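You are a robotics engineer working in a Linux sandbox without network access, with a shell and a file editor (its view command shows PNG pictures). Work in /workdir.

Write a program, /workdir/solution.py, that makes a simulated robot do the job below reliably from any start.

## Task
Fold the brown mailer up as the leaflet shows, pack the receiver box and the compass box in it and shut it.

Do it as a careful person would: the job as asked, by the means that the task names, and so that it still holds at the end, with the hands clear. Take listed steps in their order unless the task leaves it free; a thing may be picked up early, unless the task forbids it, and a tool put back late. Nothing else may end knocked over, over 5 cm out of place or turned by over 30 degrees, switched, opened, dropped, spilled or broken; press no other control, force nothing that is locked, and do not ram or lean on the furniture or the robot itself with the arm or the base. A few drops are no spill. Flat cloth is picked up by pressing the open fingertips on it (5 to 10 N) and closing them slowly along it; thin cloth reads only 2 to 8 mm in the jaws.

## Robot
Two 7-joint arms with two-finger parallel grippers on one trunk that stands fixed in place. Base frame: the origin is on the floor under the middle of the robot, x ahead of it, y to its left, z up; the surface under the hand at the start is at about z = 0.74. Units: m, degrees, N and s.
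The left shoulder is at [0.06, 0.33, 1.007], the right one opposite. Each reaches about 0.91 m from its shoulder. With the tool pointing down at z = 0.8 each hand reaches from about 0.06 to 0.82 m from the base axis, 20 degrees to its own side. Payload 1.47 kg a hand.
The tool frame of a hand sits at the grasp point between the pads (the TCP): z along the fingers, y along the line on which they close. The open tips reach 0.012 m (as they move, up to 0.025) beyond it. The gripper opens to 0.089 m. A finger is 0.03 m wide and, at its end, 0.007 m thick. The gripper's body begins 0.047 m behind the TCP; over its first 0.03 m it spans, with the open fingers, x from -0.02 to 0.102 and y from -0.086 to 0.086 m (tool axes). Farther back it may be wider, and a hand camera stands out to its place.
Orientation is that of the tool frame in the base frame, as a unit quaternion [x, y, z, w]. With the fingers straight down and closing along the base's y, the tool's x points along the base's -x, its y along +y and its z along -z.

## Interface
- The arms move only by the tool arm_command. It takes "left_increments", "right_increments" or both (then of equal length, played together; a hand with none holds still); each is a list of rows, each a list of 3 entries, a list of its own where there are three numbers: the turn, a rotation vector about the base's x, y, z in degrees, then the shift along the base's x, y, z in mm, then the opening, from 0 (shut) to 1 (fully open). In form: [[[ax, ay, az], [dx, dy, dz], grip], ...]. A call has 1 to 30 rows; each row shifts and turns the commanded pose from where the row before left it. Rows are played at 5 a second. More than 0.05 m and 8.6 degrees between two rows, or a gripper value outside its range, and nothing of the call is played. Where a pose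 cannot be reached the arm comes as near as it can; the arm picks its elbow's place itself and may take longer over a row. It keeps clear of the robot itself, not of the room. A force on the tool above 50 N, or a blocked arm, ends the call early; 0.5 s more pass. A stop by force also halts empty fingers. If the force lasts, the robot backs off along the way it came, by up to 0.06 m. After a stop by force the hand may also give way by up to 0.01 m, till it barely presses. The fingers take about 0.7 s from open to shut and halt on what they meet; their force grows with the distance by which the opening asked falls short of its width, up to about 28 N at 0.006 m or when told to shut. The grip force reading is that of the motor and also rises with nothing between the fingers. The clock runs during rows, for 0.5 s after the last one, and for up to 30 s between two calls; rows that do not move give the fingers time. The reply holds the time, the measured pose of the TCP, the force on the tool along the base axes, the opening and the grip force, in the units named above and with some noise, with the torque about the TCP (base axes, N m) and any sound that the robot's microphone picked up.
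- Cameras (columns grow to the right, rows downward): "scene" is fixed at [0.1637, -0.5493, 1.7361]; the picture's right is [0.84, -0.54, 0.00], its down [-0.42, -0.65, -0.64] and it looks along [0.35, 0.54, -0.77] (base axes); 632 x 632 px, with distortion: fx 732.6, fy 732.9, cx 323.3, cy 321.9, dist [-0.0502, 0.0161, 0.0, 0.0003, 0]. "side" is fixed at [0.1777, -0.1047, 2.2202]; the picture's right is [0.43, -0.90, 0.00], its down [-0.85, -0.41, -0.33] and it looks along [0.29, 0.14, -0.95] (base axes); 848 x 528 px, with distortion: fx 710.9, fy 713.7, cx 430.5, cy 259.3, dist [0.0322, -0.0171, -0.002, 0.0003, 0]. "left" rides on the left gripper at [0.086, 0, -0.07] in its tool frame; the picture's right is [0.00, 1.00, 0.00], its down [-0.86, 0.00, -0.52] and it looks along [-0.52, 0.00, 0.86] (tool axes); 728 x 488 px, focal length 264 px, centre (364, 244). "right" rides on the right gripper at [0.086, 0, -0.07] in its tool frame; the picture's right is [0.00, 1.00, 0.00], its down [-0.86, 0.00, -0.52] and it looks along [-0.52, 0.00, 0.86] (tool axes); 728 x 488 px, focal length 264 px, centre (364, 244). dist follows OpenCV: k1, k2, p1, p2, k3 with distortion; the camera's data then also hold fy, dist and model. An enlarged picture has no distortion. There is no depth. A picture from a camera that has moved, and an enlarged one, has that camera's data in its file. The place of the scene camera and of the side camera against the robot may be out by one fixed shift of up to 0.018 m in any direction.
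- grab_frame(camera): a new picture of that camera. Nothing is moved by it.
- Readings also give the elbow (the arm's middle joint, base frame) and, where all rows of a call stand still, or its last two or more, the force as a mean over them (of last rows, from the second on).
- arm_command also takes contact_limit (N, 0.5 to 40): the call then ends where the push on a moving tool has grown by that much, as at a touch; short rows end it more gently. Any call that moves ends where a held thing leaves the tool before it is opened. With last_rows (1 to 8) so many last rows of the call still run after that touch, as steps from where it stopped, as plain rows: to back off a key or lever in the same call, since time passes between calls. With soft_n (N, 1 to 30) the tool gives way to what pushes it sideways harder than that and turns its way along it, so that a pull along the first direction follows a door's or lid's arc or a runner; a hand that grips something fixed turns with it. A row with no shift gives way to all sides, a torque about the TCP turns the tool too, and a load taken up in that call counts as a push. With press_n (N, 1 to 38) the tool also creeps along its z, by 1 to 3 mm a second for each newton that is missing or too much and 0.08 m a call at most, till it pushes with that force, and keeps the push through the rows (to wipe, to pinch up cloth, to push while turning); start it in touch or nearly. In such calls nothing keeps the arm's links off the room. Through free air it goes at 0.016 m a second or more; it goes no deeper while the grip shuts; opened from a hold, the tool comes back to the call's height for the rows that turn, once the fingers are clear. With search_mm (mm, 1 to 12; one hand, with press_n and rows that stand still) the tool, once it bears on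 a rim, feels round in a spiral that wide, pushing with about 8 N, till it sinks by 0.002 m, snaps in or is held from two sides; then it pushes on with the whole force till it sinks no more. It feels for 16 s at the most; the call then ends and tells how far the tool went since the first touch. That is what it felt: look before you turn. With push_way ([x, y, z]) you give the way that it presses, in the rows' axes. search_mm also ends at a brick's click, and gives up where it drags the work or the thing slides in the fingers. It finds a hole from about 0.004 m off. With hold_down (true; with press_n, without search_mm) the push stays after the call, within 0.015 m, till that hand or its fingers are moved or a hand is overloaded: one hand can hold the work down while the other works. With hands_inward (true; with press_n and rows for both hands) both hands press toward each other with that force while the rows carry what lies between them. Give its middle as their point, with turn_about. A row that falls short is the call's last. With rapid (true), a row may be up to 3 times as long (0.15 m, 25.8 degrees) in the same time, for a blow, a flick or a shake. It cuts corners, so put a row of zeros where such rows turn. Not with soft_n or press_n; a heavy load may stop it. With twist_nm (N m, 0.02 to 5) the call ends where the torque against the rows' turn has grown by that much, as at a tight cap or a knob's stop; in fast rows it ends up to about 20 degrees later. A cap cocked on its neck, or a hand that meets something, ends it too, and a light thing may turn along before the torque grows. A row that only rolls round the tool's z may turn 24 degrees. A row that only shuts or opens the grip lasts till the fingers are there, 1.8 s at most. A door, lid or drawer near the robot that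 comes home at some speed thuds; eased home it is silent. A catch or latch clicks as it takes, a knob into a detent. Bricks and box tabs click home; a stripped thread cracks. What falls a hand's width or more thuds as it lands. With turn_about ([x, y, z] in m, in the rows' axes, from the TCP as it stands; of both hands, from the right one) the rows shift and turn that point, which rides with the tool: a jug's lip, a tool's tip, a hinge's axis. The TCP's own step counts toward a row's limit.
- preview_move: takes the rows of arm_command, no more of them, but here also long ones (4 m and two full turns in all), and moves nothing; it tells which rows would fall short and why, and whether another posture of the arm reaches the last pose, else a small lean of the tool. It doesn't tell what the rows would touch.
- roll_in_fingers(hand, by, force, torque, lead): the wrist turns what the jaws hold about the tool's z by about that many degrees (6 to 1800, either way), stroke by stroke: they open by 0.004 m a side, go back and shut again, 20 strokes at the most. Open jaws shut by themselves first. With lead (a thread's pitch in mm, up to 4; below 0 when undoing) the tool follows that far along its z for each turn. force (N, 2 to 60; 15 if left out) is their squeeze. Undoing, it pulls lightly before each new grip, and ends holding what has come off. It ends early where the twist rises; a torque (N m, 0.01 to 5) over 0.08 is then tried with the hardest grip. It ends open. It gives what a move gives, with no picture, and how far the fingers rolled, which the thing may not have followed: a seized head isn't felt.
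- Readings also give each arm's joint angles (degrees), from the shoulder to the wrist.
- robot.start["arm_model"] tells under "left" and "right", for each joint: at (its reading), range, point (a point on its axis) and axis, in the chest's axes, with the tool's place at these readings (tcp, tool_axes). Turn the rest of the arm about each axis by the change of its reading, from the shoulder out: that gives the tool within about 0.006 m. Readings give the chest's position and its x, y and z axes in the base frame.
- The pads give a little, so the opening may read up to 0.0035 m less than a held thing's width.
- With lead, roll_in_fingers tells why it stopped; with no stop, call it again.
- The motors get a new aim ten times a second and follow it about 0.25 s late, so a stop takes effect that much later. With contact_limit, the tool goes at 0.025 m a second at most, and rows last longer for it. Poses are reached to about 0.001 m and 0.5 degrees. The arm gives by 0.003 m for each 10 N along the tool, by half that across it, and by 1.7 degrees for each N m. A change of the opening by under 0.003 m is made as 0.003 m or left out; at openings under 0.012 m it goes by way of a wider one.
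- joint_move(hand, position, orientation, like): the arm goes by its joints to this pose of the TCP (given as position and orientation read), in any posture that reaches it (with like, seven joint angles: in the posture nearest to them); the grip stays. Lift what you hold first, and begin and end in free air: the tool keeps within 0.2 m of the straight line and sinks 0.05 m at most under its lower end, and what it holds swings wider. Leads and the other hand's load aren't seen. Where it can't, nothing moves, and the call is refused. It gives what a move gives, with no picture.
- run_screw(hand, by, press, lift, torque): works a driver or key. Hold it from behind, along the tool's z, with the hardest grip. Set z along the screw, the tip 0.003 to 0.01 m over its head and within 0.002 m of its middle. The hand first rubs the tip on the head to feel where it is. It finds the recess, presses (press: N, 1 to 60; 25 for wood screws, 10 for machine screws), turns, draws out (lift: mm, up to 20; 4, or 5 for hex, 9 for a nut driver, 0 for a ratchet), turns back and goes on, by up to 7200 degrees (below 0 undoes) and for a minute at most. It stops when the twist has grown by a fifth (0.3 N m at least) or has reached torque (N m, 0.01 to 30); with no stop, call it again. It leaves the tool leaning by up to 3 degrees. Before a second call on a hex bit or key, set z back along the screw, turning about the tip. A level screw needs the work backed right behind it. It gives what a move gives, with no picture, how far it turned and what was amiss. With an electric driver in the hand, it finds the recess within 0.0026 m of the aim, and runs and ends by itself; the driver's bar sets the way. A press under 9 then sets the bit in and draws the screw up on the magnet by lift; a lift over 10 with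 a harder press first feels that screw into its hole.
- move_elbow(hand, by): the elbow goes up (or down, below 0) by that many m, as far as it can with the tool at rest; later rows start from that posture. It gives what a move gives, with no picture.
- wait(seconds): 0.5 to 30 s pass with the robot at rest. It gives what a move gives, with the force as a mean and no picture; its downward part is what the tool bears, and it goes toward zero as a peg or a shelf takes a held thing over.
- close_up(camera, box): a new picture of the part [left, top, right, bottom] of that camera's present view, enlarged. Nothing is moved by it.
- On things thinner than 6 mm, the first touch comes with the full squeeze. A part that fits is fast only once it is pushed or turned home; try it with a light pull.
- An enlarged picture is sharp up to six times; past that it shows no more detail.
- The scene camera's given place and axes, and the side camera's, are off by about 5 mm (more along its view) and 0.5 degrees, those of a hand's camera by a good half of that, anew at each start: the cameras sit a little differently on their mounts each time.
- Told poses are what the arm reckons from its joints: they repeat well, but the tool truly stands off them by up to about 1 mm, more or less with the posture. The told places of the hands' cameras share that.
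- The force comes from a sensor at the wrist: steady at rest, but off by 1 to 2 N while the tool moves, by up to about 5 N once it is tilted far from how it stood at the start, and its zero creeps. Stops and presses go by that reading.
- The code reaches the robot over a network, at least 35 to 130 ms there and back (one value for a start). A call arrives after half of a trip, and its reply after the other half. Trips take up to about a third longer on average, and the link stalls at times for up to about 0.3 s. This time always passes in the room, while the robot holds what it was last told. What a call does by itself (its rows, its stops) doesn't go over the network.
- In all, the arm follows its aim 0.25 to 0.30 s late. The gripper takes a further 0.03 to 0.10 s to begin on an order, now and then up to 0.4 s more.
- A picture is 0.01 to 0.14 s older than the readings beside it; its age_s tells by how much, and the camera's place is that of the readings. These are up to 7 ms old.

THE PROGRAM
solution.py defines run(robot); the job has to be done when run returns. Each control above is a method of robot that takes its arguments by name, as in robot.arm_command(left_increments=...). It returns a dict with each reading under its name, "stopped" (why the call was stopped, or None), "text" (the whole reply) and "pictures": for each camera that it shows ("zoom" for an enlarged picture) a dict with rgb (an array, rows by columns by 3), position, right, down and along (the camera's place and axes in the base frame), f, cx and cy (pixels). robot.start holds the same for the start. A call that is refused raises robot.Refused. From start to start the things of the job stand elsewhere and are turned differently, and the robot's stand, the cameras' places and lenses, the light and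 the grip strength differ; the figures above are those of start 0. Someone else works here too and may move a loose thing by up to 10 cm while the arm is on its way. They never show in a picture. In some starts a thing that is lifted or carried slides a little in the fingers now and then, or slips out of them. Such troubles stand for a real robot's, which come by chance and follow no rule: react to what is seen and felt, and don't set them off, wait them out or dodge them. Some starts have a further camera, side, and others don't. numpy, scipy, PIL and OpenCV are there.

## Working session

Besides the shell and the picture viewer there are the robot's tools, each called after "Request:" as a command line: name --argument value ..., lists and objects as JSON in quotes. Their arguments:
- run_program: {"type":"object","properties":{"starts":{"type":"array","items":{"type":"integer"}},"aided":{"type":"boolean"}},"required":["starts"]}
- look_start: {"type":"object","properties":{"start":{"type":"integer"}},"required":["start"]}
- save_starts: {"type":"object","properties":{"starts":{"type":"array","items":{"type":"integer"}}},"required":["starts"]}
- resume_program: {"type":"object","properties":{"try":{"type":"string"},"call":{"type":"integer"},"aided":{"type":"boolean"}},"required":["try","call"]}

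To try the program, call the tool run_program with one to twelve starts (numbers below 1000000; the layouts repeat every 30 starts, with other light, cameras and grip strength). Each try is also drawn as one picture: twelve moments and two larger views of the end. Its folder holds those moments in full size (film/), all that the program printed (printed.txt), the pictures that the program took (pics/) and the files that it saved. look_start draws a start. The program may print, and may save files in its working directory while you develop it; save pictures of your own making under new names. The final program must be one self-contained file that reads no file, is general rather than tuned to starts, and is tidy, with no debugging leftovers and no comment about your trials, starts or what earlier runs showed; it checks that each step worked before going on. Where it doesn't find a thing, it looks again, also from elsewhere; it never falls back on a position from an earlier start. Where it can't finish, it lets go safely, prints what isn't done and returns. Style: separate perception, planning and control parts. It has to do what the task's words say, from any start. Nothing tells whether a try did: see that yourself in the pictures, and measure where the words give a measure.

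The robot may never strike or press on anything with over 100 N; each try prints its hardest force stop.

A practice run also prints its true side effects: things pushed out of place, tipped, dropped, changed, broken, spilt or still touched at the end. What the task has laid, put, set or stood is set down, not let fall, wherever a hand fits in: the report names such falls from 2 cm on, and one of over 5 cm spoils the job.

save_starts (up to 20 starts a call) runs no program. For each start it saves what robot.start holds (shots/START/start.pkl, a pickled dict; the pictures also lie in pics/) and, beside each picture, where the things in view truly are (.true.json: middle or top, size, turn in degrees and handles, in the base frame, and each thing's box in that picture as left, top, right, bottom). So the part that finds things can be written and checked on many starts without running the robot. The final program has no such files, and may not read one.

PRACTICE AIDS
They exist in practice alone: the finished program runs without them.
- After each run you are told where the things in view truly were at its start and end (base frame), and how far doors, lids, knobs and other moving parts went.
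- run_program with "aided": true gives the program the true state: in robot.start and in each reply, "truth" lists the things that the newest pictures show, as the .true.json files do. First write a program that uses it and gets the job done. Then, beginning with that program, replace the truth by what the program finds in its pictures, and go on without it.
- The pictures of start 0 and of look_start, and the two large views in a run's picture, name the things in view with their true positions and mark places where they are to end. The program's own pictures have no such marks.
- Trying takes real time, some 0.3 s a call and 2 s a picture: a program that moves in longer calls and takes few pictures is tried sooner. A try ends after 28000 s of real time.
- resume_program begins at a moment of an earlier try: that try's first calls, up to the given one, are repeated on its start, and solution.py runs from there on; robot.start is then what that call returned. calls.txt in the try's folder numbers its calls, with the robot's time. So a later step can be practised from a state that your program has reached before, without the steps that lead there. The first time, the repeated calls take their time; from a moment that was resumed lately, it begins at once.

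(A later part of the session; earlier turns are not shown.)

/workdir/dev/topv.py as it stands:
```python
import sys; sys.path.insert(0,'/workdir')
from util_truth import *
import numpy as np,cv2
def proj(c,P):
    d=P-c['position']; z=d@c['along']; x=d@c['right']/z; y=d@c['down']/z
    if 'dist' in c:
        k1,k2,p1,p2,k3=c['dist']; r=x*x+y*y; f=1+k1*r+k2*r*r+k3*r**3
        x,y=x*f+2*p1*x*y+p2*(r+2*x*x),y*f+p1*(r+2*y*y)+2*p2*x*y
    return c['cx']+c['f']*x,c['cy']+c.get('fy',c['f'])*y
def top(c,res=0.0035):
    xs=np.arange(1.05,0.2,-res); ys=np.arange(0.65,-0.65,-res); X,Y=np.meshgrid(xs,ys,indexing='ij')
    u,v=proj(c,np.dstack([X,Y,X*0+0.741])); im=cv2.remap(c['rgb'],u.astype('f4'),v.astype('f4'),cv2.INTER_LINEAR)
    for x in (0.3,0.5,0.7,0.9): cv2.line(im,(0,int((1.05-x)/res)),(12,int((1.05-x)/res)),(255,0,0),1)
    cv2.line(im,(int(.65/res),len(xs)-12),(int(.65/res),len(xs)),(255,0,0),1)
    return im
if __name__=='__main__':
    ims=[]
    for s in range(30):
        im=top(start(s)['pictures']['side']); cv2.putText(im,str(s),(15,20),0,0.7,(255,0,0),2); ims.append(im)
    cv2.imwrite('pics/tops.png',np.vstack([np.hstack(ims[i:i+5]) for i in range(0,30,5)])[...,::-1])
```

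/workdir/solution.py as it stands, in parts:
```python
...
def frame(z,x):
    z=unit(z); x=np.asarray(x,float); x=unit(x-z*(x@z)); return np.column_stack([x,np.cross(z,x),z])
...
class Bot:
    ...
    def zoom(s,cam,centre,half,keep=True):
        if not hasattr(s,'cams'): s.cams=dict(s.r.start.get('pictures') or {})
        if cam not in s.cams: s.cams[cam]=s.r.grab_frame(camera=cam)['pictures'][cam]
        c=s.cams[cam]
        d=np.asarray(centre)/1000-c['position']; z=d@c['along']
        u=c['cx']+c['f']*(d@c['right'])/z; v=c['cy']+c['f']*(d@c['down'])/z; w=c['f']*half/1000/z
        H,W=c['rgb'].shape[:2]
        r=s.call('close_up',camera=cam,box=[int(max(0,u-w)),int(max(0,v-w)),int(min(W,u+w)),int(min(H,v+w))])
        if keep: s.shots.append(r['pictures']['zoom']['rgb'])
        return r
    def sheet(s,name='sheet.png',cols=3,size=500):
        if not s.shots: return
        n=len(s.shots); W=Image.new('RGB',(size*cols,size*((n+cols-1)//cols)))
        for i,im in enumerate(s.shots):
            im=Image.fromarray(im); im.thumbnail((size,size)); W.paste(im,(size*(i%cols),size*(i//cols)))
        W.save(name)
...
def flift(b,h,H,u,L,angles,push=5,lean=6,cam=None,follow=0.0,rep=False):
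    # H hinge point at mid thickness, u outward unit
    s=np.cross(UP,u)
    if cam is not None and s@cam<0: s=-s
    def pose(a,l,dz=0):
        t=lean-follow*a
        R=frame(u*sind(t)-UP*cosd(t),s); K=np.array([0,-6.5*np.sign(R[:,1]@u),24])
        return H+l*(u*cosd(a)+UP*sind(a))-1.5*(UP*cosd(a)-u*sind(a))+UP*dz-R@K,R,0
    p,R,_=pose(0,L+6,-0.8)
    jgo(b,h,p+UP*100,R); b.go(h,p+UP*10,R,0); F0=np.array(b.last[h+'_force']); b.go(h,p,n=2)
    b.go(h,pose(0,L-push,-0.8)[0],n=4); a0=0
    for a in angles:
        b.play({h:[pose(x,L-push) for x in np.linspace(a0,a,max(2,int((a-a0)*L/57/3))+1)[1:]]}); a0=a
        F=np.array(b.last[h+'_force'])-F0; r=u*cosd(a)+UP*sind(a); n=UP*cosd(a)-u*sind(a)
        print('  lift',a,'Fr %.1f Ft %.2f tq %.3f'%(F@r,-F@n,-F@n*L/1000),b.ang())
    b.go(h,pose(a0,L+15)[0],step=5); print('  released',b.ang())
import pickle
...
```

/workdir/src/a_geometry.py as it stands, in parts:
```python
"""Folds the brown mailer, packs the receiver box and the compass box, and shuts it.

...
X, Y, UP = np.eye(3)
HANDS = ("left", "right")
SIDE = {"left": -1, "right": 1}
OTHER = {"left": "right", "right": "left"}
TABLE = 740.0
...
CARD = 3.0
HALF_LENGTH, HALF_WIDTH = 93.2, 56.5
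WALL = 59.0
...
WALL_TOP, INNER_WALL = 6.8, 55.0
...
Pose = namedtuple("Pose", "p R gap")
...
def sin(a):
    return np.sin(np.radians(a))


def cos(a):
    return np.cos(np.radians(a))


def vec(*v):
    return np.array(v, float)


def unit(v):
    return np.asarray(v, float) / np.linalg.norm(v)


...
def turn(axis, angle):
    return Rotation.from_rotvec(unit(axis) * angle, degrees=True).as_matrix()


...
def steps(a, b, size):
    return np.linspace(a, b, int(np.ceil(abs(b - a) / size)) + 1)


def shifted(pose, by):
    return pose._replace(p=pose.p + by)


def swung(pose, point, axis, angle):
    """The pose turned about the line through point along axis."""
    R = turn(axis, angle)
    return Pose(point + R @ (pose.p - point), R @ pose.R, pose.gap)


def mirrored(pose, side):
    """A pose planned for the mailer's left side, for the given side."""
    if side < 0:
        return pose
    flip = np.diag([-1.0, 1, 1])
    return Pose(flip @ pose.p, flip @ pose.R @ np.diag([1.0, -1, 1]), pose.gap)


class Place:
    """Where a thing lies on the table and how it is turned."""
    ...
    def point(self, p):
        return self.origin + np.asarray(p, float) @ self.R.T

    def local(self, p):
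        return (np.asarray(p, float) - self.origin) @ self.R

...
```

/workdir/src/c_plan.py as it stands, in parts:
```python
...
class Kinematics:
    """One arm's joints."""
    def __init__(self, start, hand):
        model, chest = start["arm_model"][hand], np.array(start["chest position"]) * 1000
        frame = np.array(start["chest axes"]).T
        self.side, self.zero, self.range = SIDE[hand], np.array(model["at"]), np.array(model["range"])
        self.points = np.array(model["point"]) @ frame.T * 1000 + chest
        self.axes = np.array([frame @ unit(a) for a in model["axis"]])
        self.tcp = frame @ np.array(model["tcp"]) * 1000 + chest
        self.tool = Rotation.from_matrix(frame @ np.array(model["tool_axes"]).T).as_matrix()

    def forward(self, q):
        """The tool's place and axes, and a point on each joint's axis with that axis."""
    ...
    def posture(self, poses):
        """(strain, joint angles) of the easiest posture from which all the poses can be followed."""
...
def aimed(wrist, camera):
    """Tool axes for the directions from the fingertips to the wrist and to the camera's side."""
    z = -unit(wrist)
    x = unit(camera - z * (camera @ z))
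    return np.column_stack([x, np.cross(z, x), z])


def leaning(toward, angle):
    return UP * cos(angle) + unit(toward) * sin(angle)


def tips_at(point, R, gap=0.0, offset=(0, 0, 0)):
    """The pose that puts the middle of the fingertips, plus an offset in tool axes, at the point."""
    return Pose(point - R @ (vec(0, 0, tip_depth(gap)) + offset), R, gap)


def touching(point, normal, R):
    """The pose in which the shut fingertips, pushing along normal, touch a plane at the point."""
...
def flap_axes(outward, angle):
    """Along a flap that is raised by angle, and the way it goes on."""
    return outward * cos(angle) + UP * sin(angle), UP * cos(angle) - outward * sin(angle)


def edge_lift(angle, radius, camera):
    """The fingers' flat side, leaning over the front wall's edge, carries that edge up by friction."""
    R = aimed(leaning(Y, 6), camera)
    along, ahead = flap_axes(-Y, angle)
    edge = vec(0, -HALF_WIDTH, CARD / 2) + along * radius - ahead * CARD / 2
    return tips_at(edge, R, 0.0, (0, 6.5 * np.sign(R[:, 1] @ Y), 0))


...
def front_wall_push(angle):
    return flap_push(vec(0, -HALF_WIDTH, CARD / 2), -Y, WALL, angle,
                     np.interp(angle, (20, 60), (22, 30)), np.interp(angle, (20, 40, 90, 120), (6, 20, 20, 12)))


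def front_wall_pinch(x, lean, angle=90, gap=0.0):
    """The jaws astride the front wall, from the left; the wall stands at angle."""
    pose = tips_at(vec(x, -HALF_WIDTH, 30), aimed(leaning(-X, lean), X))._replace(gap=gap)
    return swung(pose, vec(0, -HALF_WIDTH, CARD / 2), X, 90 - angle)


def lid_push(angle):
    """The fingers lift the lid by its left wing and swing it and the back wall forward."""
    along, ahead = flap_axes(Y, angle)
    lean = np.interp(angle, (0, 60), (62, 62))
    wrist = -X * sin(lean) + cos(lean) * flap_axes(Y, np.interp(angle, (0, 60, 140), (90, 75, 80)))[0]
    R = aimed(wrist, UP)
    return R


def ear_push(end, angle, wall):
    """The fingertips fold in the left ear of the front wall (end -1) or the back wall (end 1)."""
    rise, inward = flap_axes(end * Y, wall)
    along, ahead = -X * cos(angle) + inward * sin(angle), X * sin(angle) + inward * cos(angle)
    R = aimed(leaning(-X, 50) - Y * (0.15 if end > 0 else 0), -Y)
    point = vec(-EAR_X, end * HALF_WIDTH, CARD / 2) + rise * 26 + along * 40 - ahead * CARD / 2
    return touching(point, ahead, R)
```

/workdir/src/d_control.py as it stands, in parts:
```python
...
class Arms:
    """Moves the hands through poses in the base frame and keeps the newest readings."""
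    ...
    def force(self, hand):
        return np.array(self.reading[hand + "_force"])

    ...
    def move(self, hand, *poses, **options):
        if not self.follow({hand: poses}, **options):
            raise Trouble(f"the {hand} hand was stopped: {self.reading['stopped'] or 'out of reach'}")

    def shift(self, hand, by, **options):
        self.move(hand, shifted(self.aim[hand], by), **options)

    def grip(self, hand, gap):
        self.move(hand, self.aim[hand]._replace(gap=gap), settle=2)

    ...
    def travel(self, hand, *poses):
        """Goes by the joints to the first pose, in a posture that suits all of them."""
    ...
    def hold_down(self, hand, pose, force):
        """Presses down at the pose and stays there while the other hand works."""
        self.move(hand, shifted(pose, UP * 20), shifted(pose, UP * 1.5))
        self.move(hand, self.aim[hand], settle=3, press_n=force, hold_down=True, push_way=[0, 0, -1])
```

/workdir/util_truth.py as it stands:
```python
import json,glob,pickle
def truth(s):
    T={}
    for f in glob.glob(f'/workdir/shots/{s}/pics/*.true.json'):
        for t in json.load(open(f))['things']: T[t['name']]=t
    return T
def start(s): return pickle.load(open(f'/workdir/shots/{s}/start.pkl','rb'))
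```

```bash
cd /workdir/src; python3 - <<'EOF'
s=open('c_plan.py').read()
i=s.index('def lid_push'); j=s.index('def ear_push')
s=s[:i]+'''def base_press(x, y):
    """Shut fingertips on the card, the hand leaning off to the left and the front."""
    return touching(vec(x, y, CARD), -UP, aimed(leaning(-X, 35) - Y * 0.2, -Y))


def lid_push(angle, overlap=25):
    """The fingers lie under the lid's left wing and swing the lid and the back wall forward."""
    along, ahead = flap_axes(Y, angle)
    wrist = leaning(-X, 60)
    crossing = vec(-128, HALF_WIDTH, CARD / 2) + along * 126.5 - ahead * 20
    pose = tips_at(crossing - wrist * 25 / sin(60), aimed(wrist, UP))
    floor = touching(UP * 2, -UP, pose.R).p[2]
    return shifted(pose, UP * max(0, floor - pose.p[2]) + X * (overlap - 25))


'''+s[j:]
s+='''

def side_wall_lift(angle):
    """The right-hand finger's back lies under the left side wall's end and raises it."""
    along, ahead = flap_axes(-X, angle)
    lean, reach = np.interp(angle, (45, 90), (45, 30)), WALL + WALL_TOP + INNER_WALL
    R, gap = aimed(leaning(-X, lean), -Y), 14.0
    inward = np.sign(R[:, 1] @ X)
    depth = np.interp(angle, (20, 45), (15, 18))
    hinge = vec(-HALF_LENGTH, -28, CARD / 2) - ahead * CARD / 2
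    if angle < 90 - lean:
        pose = tips_at(hinge + along * reach, R, gap, (0, inward * (gap / 2 + 10), -depth))
    else:
        pose = tips_at(hinge + along * (reach - depth), R, gap, (0, inward * (gap / 2 + 6.5), 0))
    floor = tips_at(UP * 2, R, gap, (0, -inward * (gap / 2 + 6.5), 0)).p[2]
    return shifted(pose, UP * max(0, floor - pose.p[2]))


def side_wall_roll(angle):
    """One finger rolls the left inner wall over by angle while the other backs the outer wall."""
    fold = vec(-HALF_LENGTH, -28, CARD / 2 + WALL) + flap_axes(UP, 0)[0] * 0
    top = min(angle, 90)
    hinge = fold + (UP * cos(top) + X * sin(top)) * WALL_TOP
    along, ahead = UP * cos(angle) + X * sin(angle), X * cos(angle) - UP * sin(angle)
    contact = hinge + along * np.interp(angle, (0, 90, 180), (37, 35, 38)) - ahead * CARD / 2
    lean = np.interp(angle, (0, 90, 150), (30, 20, 0))
    R = aimed(leaning(-X, lean), -Y)
    inward = np.sign(R[:, 1] @ X)
    edge = np.interp(angle, (60, 80), (6.5, 0))
    back = -HALF_LENGTH - np.interp(angle, (80, 110), (10, CARD / 2))
    gap = max(14.0 if angle < 90 else 0.0, (contact[0] - back) / cos(lean) - edge)
    return tips_at(contact, R, gap, (0, inward * (gap / 2 + edge), 0))
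'''
s=s.replace(" + flap_axes(UP, 0)[0] * 0","")
open('c_plan.py','w').write(s)
EOF
cat > e_job.py <<'EOF'


# ======================================================================================
# The job
# ======================================================================================

class Job:
    def __init__(self, robot):
        self.arms = Arms(robot)
        self.mailer = None

    def at(self, hand, *poses):
        """Poses planned for the left hand in the mailer's frame, for this hand in the base frame."""
        return [self.mailer.pose(mirrored(pose, SIDE[hand])) for pose in poses]

    def easiest(self, hand, choices):
        return min(choices, key=lambda poses: self.arms.model[hand].posture(poses)[0])

    def rise(self, hand, height=170):
        """Straight up, clear of the mailer."""
        self.arms.shift(hand, UP * max(1, TABLE + height - self.arms.aim[hand].p[2]))

    def raise_front_wall(self):
        arms = self.arms
        pusher = "right" if self.mailer.yaw > -95 else "left"
        holder = OTHER[pusher]
        toward = unit(Y - 0.5 * X)
        holds = [touching(vec(0, 15, CARD), -UP, aimed(leaning(toward, 30), turn(UP, a) @ toward)) for a in (0, 90, -90)]
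        above, hold = self.easiest(holder, [self.at(holder, shifted(pose, UP * 120), pose) for pose in holds])
        arms.travel(holder, above, hold)
        arms.hold_down(holder, hold, 28)
        log('held', holder)
        self.look()

        camera = min((X, -X), key=lambda c: arms.model[pusher].posture(self.at(pusher, edge_lift(0, WALL, c)))[0])
        start = shifted(edge_lift(0, WALL + 8, camera), -UP * 0.5)
        arms.travel(pusher, *self.at(pusher, shifted(start, UP * 110), start))
        arms.move(pusher, *self.at(pusher, shifted(start, UP * 10)))
        arms.move(pusher, *self.at(pusher, start, edge_lift(0, WALL - 20, camera)), pace=4)
        log('pushed', pusher)
        arms.move(pusher, *self.at(pusher, *(edge_lift(a, WALL - np.interp(a, (0, 30, 55), (20, 19, 13)), camera) for a in steps(0, 55, 3))), pace=4)
        log('lifted', pusher)
        arms.shift(pusher, self.mailer.R @ vec(0, -45, 0), pace=5)
        log('released', pusher)
        self.rise(pusher, 110)
        path = [front_wall_push(a) for a in steps(20, 138, 4)]
        start = shifted(path[0], -Y * 20)
        arms.travel(pusher, *self.at(pusher, shifted(start, UP * 90), start, *path[::6]))
        arms.move(pusher, *self.at(pusher, start))
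        arms.move(pusher, *self.at(pusher, *path), pace=6)
        log('overfolded', pusher)
        arms.move(pusher, *self.at(pusher, *(front_wall_push(a) for a in steps(138, 60, 8))), pace=10)
        log('front up', pusher)
        self.rise(pusher)
        self.rise(holder)

    def stand_by(self, hand):
        pose = Pose(vec(420, -SIDE[hand] * 380, TABLE + 230), aimed(UP, X), self.arms.aim[hand].gap)
        self.arms.travel(hand, pose)

    def pinch_front_wall(self, hand, x, lean=25):
        arms = self.arms
        pose = front_wall_pinch(x, lean, 83, 50)
        above = shifted(pose, UP * 90)
        arms.travel(hand, *self.at(hand, above, pose))
        arms.move(hand, *self.at(hand, pose), pace=15)
        arms.grip(hand, 0)
        log('pinched', hand)

    def tilt(self, hand, angle):
        """Rolls the pinched mailer so that its side away from this hand comes up."""
        pose = self.arms.aim[hand]
        pivot, = self.at(hand, Pose(vec(-215, 0, 0), np.eye(3), 0))
        axis = self.mailer.R @ Y * SIDE[hand]
        self.arms.move(hand, swung(pose, pivot.p, axis, angle), pace=5)

    def raise_back_wall(self):
        arms, holder, pusher = self.arms, "right", "left"
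        self.look()
        self.stand_by(pusher)
        self.pinch_front_wall(holder, -15)
        self.look()
        start = lid_push(10, -25)
        path = [lid_push(a) for a in steps(10, 160, 5)]
        arms.travel(pusher, *self.at(pusher, shifted(start, UP * 90), start, *path[::6]))
        arms.move(pusher, *self.at(pusher, start))
        self.tilt(holder, 8)
        log('tilted', holder)
        arms.move(pusher, *self.at(pusher, path[0]), pace=8)
        log('under', pusher)
        snap(self, (0, 60, 30), 260)
        self.tilt(holder, -4)
        arms.grip(holder, 40)
        self.rise(holder, 130)
        log('let go', holder)
        hold, = self.at(holder, base_press(-15, -5))
        arms.travel(holder, shifted(hold, UP * 110), hold)
        arms.move(holder, shifted(hold, UP * 40))
        arms.move(holder, shifted(hold, UP * 20), pace=5)
        arms.hold_down(holder, hold, 22)
        log('held', holder, pusher)
        self.look()
        for a0, a1 in ((10, 40), (40, 70), (70, 105), (105, 50)):
            arms.move(pusher, *self.at(pusher, *(lid_push(a) for a in steps(a0, a1, 5))), pace=12)
            log(f'lid {a1}', pusher)
        snap(self, (0, 60, 30), 260)
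        self.rise(holder, 110)
        hold, = self.at(holder, base_press(-147, -10))
        arms.move(holder, shifted(hold, UP * 90))
        arms.hold_down(holder, hold, 22)
        self.look()
        for a0, a1 in ((50, 120), (120, 140), (140, 150), (150, 60)):
            arms.move(pusher, *self.at(pusher, *(lid_push(a) for a in steps(a0, a1, 5))), pace=12)
            log(f'lid {a1}', pusher)
            if a1 == 150: snap(self, (0, 60, 30), 260)
        arms.shift(pusher, self.mailer.R @ vec(-70, 0, 30))
        self.rise(holder)
        log('back up')
EOF
cat > z_dev.py <<'EOF'


from PIL import Image
np.set_printoptions(precision=1, suppress=True, linewidth=200)
DEV = dict(T={}, shots=[], n=0, cams={})
_call = Arms.call
def _call2(self, name, **k):
    r = _call(self, name, **k); DEV['n'] += 1
    for t in r.get('truth') or []: DEV['T'][t['name'].replace('brown mailer ', '')] = t
    for l in r['text'].split('\n'):
        if 'sound' in l or 'heard' in l: print('   SOUND', l)
    if r['stopped']: print('   STOPPED', r['stopped'])
    return r
Arms.call = _call2
def short(n): return ''.join(w[0] for w in n.split()).upper() if ' ' in n else n
def log(tag, *hands):
    j = DEV['job']; a = j.arms; T = DEV['T']; o = f"[{DEV['n']} t{a.reading['time']:.0f}] {tag}"
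    m = T.get('brown mailer')
    for h in hands:
        p = a.pose(h); R = j.mailer.R
        o += f" |{h[0]} e{(p.p - a.aim[h].p) @ R} F{a.force(h) @ R} g{p.gap:.1f}"
    ang = ' '.join(f"{short(n)}={t['now']:.0f}" for n, t in sorted(T.items()) if 'now' in t and abs(t['now']) > 1.5)
    d = j.mailer.local(np.array(m['centre']) * 1000) if m and j.mailer else None
    print(o, '|', ang, '| off', d, f"{m['yaw'] - j.mailer.yaw:.0f} tilt {m['tilt']}" if d is not None else '')
def snap(j, centre, half, cam='scene'):
    r = j.arms.robot; DEV['n'] += 1
    if cam in HANDS:
        im = r.grab_frame(camera=cam)['pictures'][cam]['rgb']
    else:
        if cam not in DEV['cams']: DEV['cams'][cam] = r.grab_frame(camera=cam)['pictures'][cam]; DEV['n'] += 1
        c = DEV['cams'][cam]; d = j.mailer.point(centre) / 1000 - c['position']; z = d @ c['along']
        u = c['cx'] + c['f'] * (d @ c['right']) / z; v = c['cy'] + c['f'] * (d @ c['down']) / z; w = c['f'] * half / 1000 / z
        H, W = c['rgb'].shape[:2]
        im = r.close_up(camera=cam, box=[int(max(0, u - w)), int(max(0, v - w)), int(min(W, u + w)), int(min(H, v + w))])['pictures']['zoom']['rgb']
    DEV['shots'].append(im)
def sheet(cols=3, size=520):
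    S = DEV['shots']
    if not S: return
    cols = min(cols, len(S)); W = Image.new('RGB', (size * cols, size * ((len(S) + cols - 1) // cols)))
    for i, im in enumerate(S):
        im = Image.fromarray(im); im.thumbnail((size, size)); W.paste(im, (size * (i % cols), size * (i // cols)))
    W.save('sheet.png')
def true_place():
    T = DEV['T']; m = T['brown mailer']; yaw = m['yaw']
    return Place(m['centre'][0] * 1000, m['centre'][1] * 1000, yaw)
def _look(self): self.mailer = true_place()
Job.look = _look
def run(robot):
    for t in robot.start.get('truth') or []: DEV['T'][t['name'].replace('brown mailer ', '')] = t
    j = DEV['job'] = Job(robot)
    try:
        script(j)
    except Trouble as e:
        print('TROUBLE', e); log('end', 'left', 'right')
    finally:
        sheet()
EOF
cat > ../b.sh <<'EOF'
#!/bin/bash
# builds a development solution.py from src and the script on stdin
cd /workdir; cat > src/script.py; cat src/a_geometry.py src/b_*.py src/c_plan.py src/d_control.py src/e_job.py src/z_dev.py src/script.py > solution.py 2>/dev/null; python3 -m py_compile solution.py
EOF
chmod +x ../b.sh; ../b.sh <<'EOF'
def script(j):
    j.look()
    j.stand_by('left'); j.stand_by('right')
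    j.raise_front_wall()
    j.raise_back_wall()
EOF
```

```text
(no output)
```

Request:
run_program --starts '[5]' --aided true

```text
start 5: the program ran to its end; ended at 26 s after 11 calls; force stops 1, the hardest at 50 N; side effects: dx mailer is still touched; picture: runs/023_start5/film.png
truly, at the start (base frame, m): brown mailer middle [0.442, 0.07, 0.741], turned -89.0 degrees; receiver box middle [0.543, 0.367, 0.748], turned -84.0 degrees; brown mailer inside top [0.446, 0.07, 0.743], turned -89.0 degrees; compass box middle [0.54, -0.197, 0.748], turned -132.0 degrees; brown mailer right inner wall middle [0.444, -0.118, 0.741], turned to 0.0 degrees (shut 90.0, open 0.0); brown mailer right wall top middle [0.444, -0.086, 0.741], turned to 0.0 degrees (shut 90.0, open 0.0); brown mailer right outer wall middle [0.443, -0.053, 0.741], turned to -0.0 degrees (shut 90.0, open 0.0); brown mailer right front ear middle [0.359, -0.046, 0.741], turned to -0.0 degrees (shut 90.0, open 0.0); brown mailer right back ear middle [0.528, -0.044, 0.741], turned to 0.0 degrees (shut 90.0, open 0.0); brown mailer left inner wall middle [0.44, 0.258, 0.741], turned to 0.0 degrees (shut 90.0, open 0.0); brown mailer left wall top middle [0.44, 0.226, 0.741], turned to 0.0 degrees (shut 90.0, open 0.0); brown mailer left front ear middle [0.356, 0.184, 0.741], turned to -0.0 degrees (shut 90.0, open 0.0); brown mailer left outer wall middle [0.441, 0.193, 0.741], turned to -0.0 degrees (shut 90.0, open 0.0); brown mailer right lid wing middle [0.614, -0.032, 0.741], turned to 0.0 degrees (shut 90.0, open 0.0); brown mailer left back ear middle [0.525, 0.186, 0.741], turned to 0.0 degrees (shut 90.0, open 0.0); brown mailer front wall middle [0.356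, 0.069, 0.741], turned to 0.0 degrees (shut 90.0, open 0.0)
truly, at the end (base frame, m): brown mailer middle [0.455, 0.069, 0.741], turned -89.0 degrees; receiver box middle [0.543, 0.367, 0.748], turned -84.0 degrees; brown mailer inside top [0.459, 0.069, 0.743], turned -89.0 degrees; compass box middle [0.54, -0.197, 0.748], turned -132.0 degrees; brown mailer front wall middle [0.37, 0.067, 0.742], turned to 0.5 degrees (shut 90.0, open 0.0); brown mailer back wall middle [0.541, 0.07, 0.742], turned to 0.0 degrees (shut 90.0, open 0.0); brown mailer right front ear middle [0.372, -0.047, 0.742], turned to 0.0 degrees (shut 90.0, open 0.0); brown mailer left front ear middle [0.369, 0.182, 0.742], turned to 0.0 degrees (shut 90.0, open 0.0); brown mailer left outer wall middle [0.454, 0.192, 0.742], turned to 0.2 degrees (shut 90.0, open 0.0); brown mailer right outer wall middle [0.457, -0.054, 0.742], turned to 0.1 degrees (shut 90.0, open 0.0); brown mailer left back ear middle [0.538, 0.185, 0.742], turned to 0.0 degrees (shut 90.0, open 0.0); brown mailer right back ear middle [0.542, -0.045, 0.742], turned to 0.0 degrees (shut 90.0, open 0.0); brown mailer left wall top middle [0.453, 0.224, 0.742], turned to 0.0 degrees (shut 90.0, open 0.0); brown mailer right wall top middle [0.457, -0.087, 0.742], turned to -0.0 degrees (shut 90.0, open 0.0); brown mailer lid middle [0.626, 0.071, 0.742], turned to -0.0 degrees (shut 90.0, open 0.0); brown mailer left inner wall middle [0.453, 0.257, 0.742], turned to 0.0 degrees (shut 90.0, open 0.0)
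truly, parts that move: brown mailer right inner wall turns from 90 (shut) to 0 (open) degrees: 0 at the start, 0 to 0 on the way, 0 at the end; brown mailer right wall top turns from 90 (shut) to 0 (open) degrees: 0 at the start, 0 to 0 on the way, -0 at the end; brown mailer right outer wall turns from 90 (shut) to 0 (open) degrees: -0 at the start, -0 to 0.2 on the way, 0.1 at the end; brown mailer right front ear turns from 90 (shut) to 0 (open) degrees: -0 at the start, -0 to -0 on the way, 0 at the end; brown mailer right back ear turns from 90 (shut) to 0 (open) degrees: 0 at the start, 0 to 0 on the way, 0 at the end; brown mailer left inner wall turns from 90 (shut) to 0 (open) degrees: 0 at the start, 0 to 0 on the way, 0 at the end; brown mailer left wall top turns from 90 (shut) to 0 (open) degrees: 0 at the start, 0 to 0 on the way, 0 at the end; brown mailer left front ear turns from 90 (shut) to 0 (open) degrees: -0 at the start, -0 to -0 on the way, 0 at the end
[6 t14] held |l e[0. 0. 0.] F[-5.5 -8.9 29.3] g0.0 |  | off [1. 1. 1.] 0 tilt 0
[10 t23] pushed |r e[  0.2 -15.8  -0.6] F[  3.8 -24.2   8.1] g0.0 |  | off [0.1 3.  1. ] -1 tilt 0
   STOPPED stopped in row 8 (left hand): the force on the tool passed its limit at 50 N (the readings are from after the stop); the commanded pose is now the measured one
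TROUBLE the right hand was stopped: stopped in row 8 (left hand): the force on the tool passed its limit at 50 N (the readings are from after the stop); the commanded pose is now the measured one
[11 t26] end |l e[1.6 7.8 0.5] F[ 0.3 -0.3  1.3] g0.0 |r e[0. 0. 0.] F[-0.4  1.3  0.9] g0.0 |  | off [ 0.2 12.   1. ] 0 tilt 0
```

```bash
cd /workdir; cat > dev/m.py <<'EOF'
import sys,glob
from PIL import Image
# montage of film frames: m.py run idx... 
d=glob.glob(f'/workdir/runs/{int(sys.argv[1]):03d}_*')[0]; fs=sorted(glob.glob(d+'/film/*.png')); ids=[int(a) for a in sys.argv[2:]]
ims=[Image.open(fs[i]) for i in ids]; w,h=ims[0].size; c=min(3,len(ims))
W=Image.new('RGB',(w*c,h*((len(ims)+c-1)//c)))
for i,im in enumerate(ims): W.paste(im,(w*(i%c),h*(i//c)))
W.save('/workdir/pics/m.png'); print([fs[i].split('/')[-1] for i in ids])
EOF
python3 dev/m.py 23 -3 -2; cat runs/023_start5/calls.txt
```

```text
['09_26s.png', '10_26s.png']
1 3.7 s joint_move
2 7.3 s joint_move
3 9.5 s arm_command
4 11.3 s joint_move
5 13.0 s arm_command
6 14.5 s arm_command
7 16.7 s arm_command
8 18.8 s joint_move
9 20.5 s arm_command
10 23.4 s arm_command
11 25.6 s arm_command
```

View /workdir/pics/m.png

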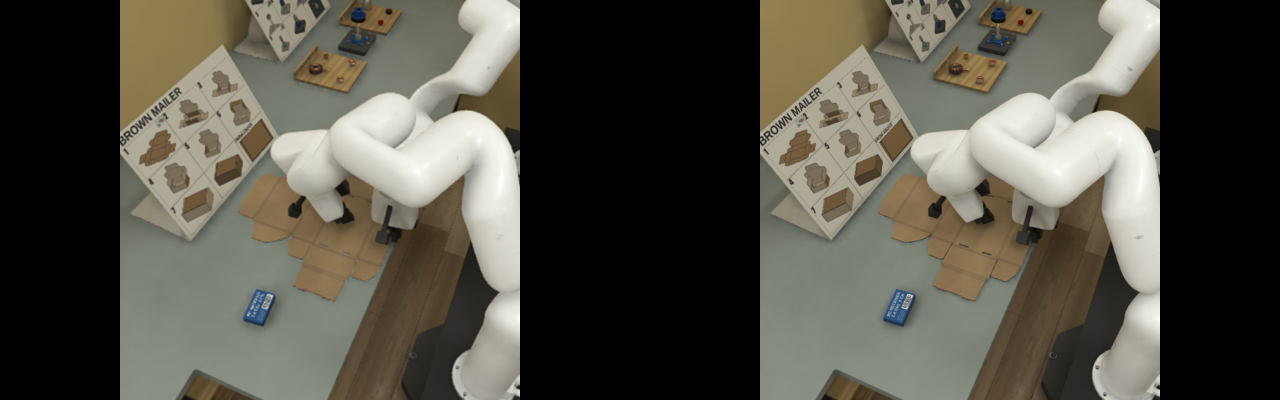

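```bash
cd /workdir; cat > dev/ov.py <<'EOF'
import sys; sys.path[:0]=['/workdir','/workdir/dev']
exec(open('/workdir/src/a_geometry.py').read()); exec(open('/workdir/src/c_plan.py').read())
from util_truth import start
from topv import proj
def caps(k,q):
    p,R,P,A=k.forward(q); s=k.side
    sh=P[1]; el=P[3]; wr=P[5]; fl=P[6]
    f=A[4]*np.sign(A[4]@(wr-el)); a6=A[5]*s; a4=A[3]*s
    root=wr-f*342.5
    return [(sh,P[2],62),(P[2],el,58),(el-a4*45,el+a4*45,55),(el,root+f*60,52),(root+f*60,wr-f*150,47),(wr-f*150,wr+a6*45,40),(wr-a6*10,wr+a6*55,48),
      (wr,fl-R[:,2]*97,46),(fl,fl-R[:,2]*97,44),(fl,p-R[:,2]*100,42)],(wr,wr+a6*100)
if __name__=='__main__':
    ims=[]
    for s,cam in ((4,'side'),(13,'side'),(0,'scene'),(5,'scene')):
        st=start(s); c=st['pictures'][cam]; im=c['rgb'].copy()
        for h in HANDS:
            k=Kinematics(st,h); C,ax=caps(k,np.array(st[h+'_joint angles']))
            m=np.zeros(im.shape[:2],np.uint8)
            for a,b,r in C:
                for t in np.linspace(0,1,20):
                    P=(a+t*(b-a))/1000; z=(P-c['position'])@c['along']
                    if z<.1: continue
                    u,v=proj(c,P); cv2.circle(m,(int(u),int(v)),int(c['f']*r/1000/z),255,-1)
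            cv2.drawContours(im,cv2.findContours(m,cv2.RETR_LIST,cv2.CHAIN_APPROX_NONE)[0],-1,(255,0,0),1)
            cv2.arrowedLine(im,*[tuple(int(x) for x in proj(c,P/1000)) for P in ax],(0,0,255),2)
        ims.append(cv2.copyMakeBorder(im,0,max(0,640-im.shape[0]),0,max(0,850-im.shape[1]),0)[:640,:850])
    cv2.imwrite('/workdir/pics/m.png',np.vstack([np.hstack(ims[:2]),np.hstack(ims[2:])])[...,::-1])
EOF
python3 dev/ov.py
```

```text
(no output)
```

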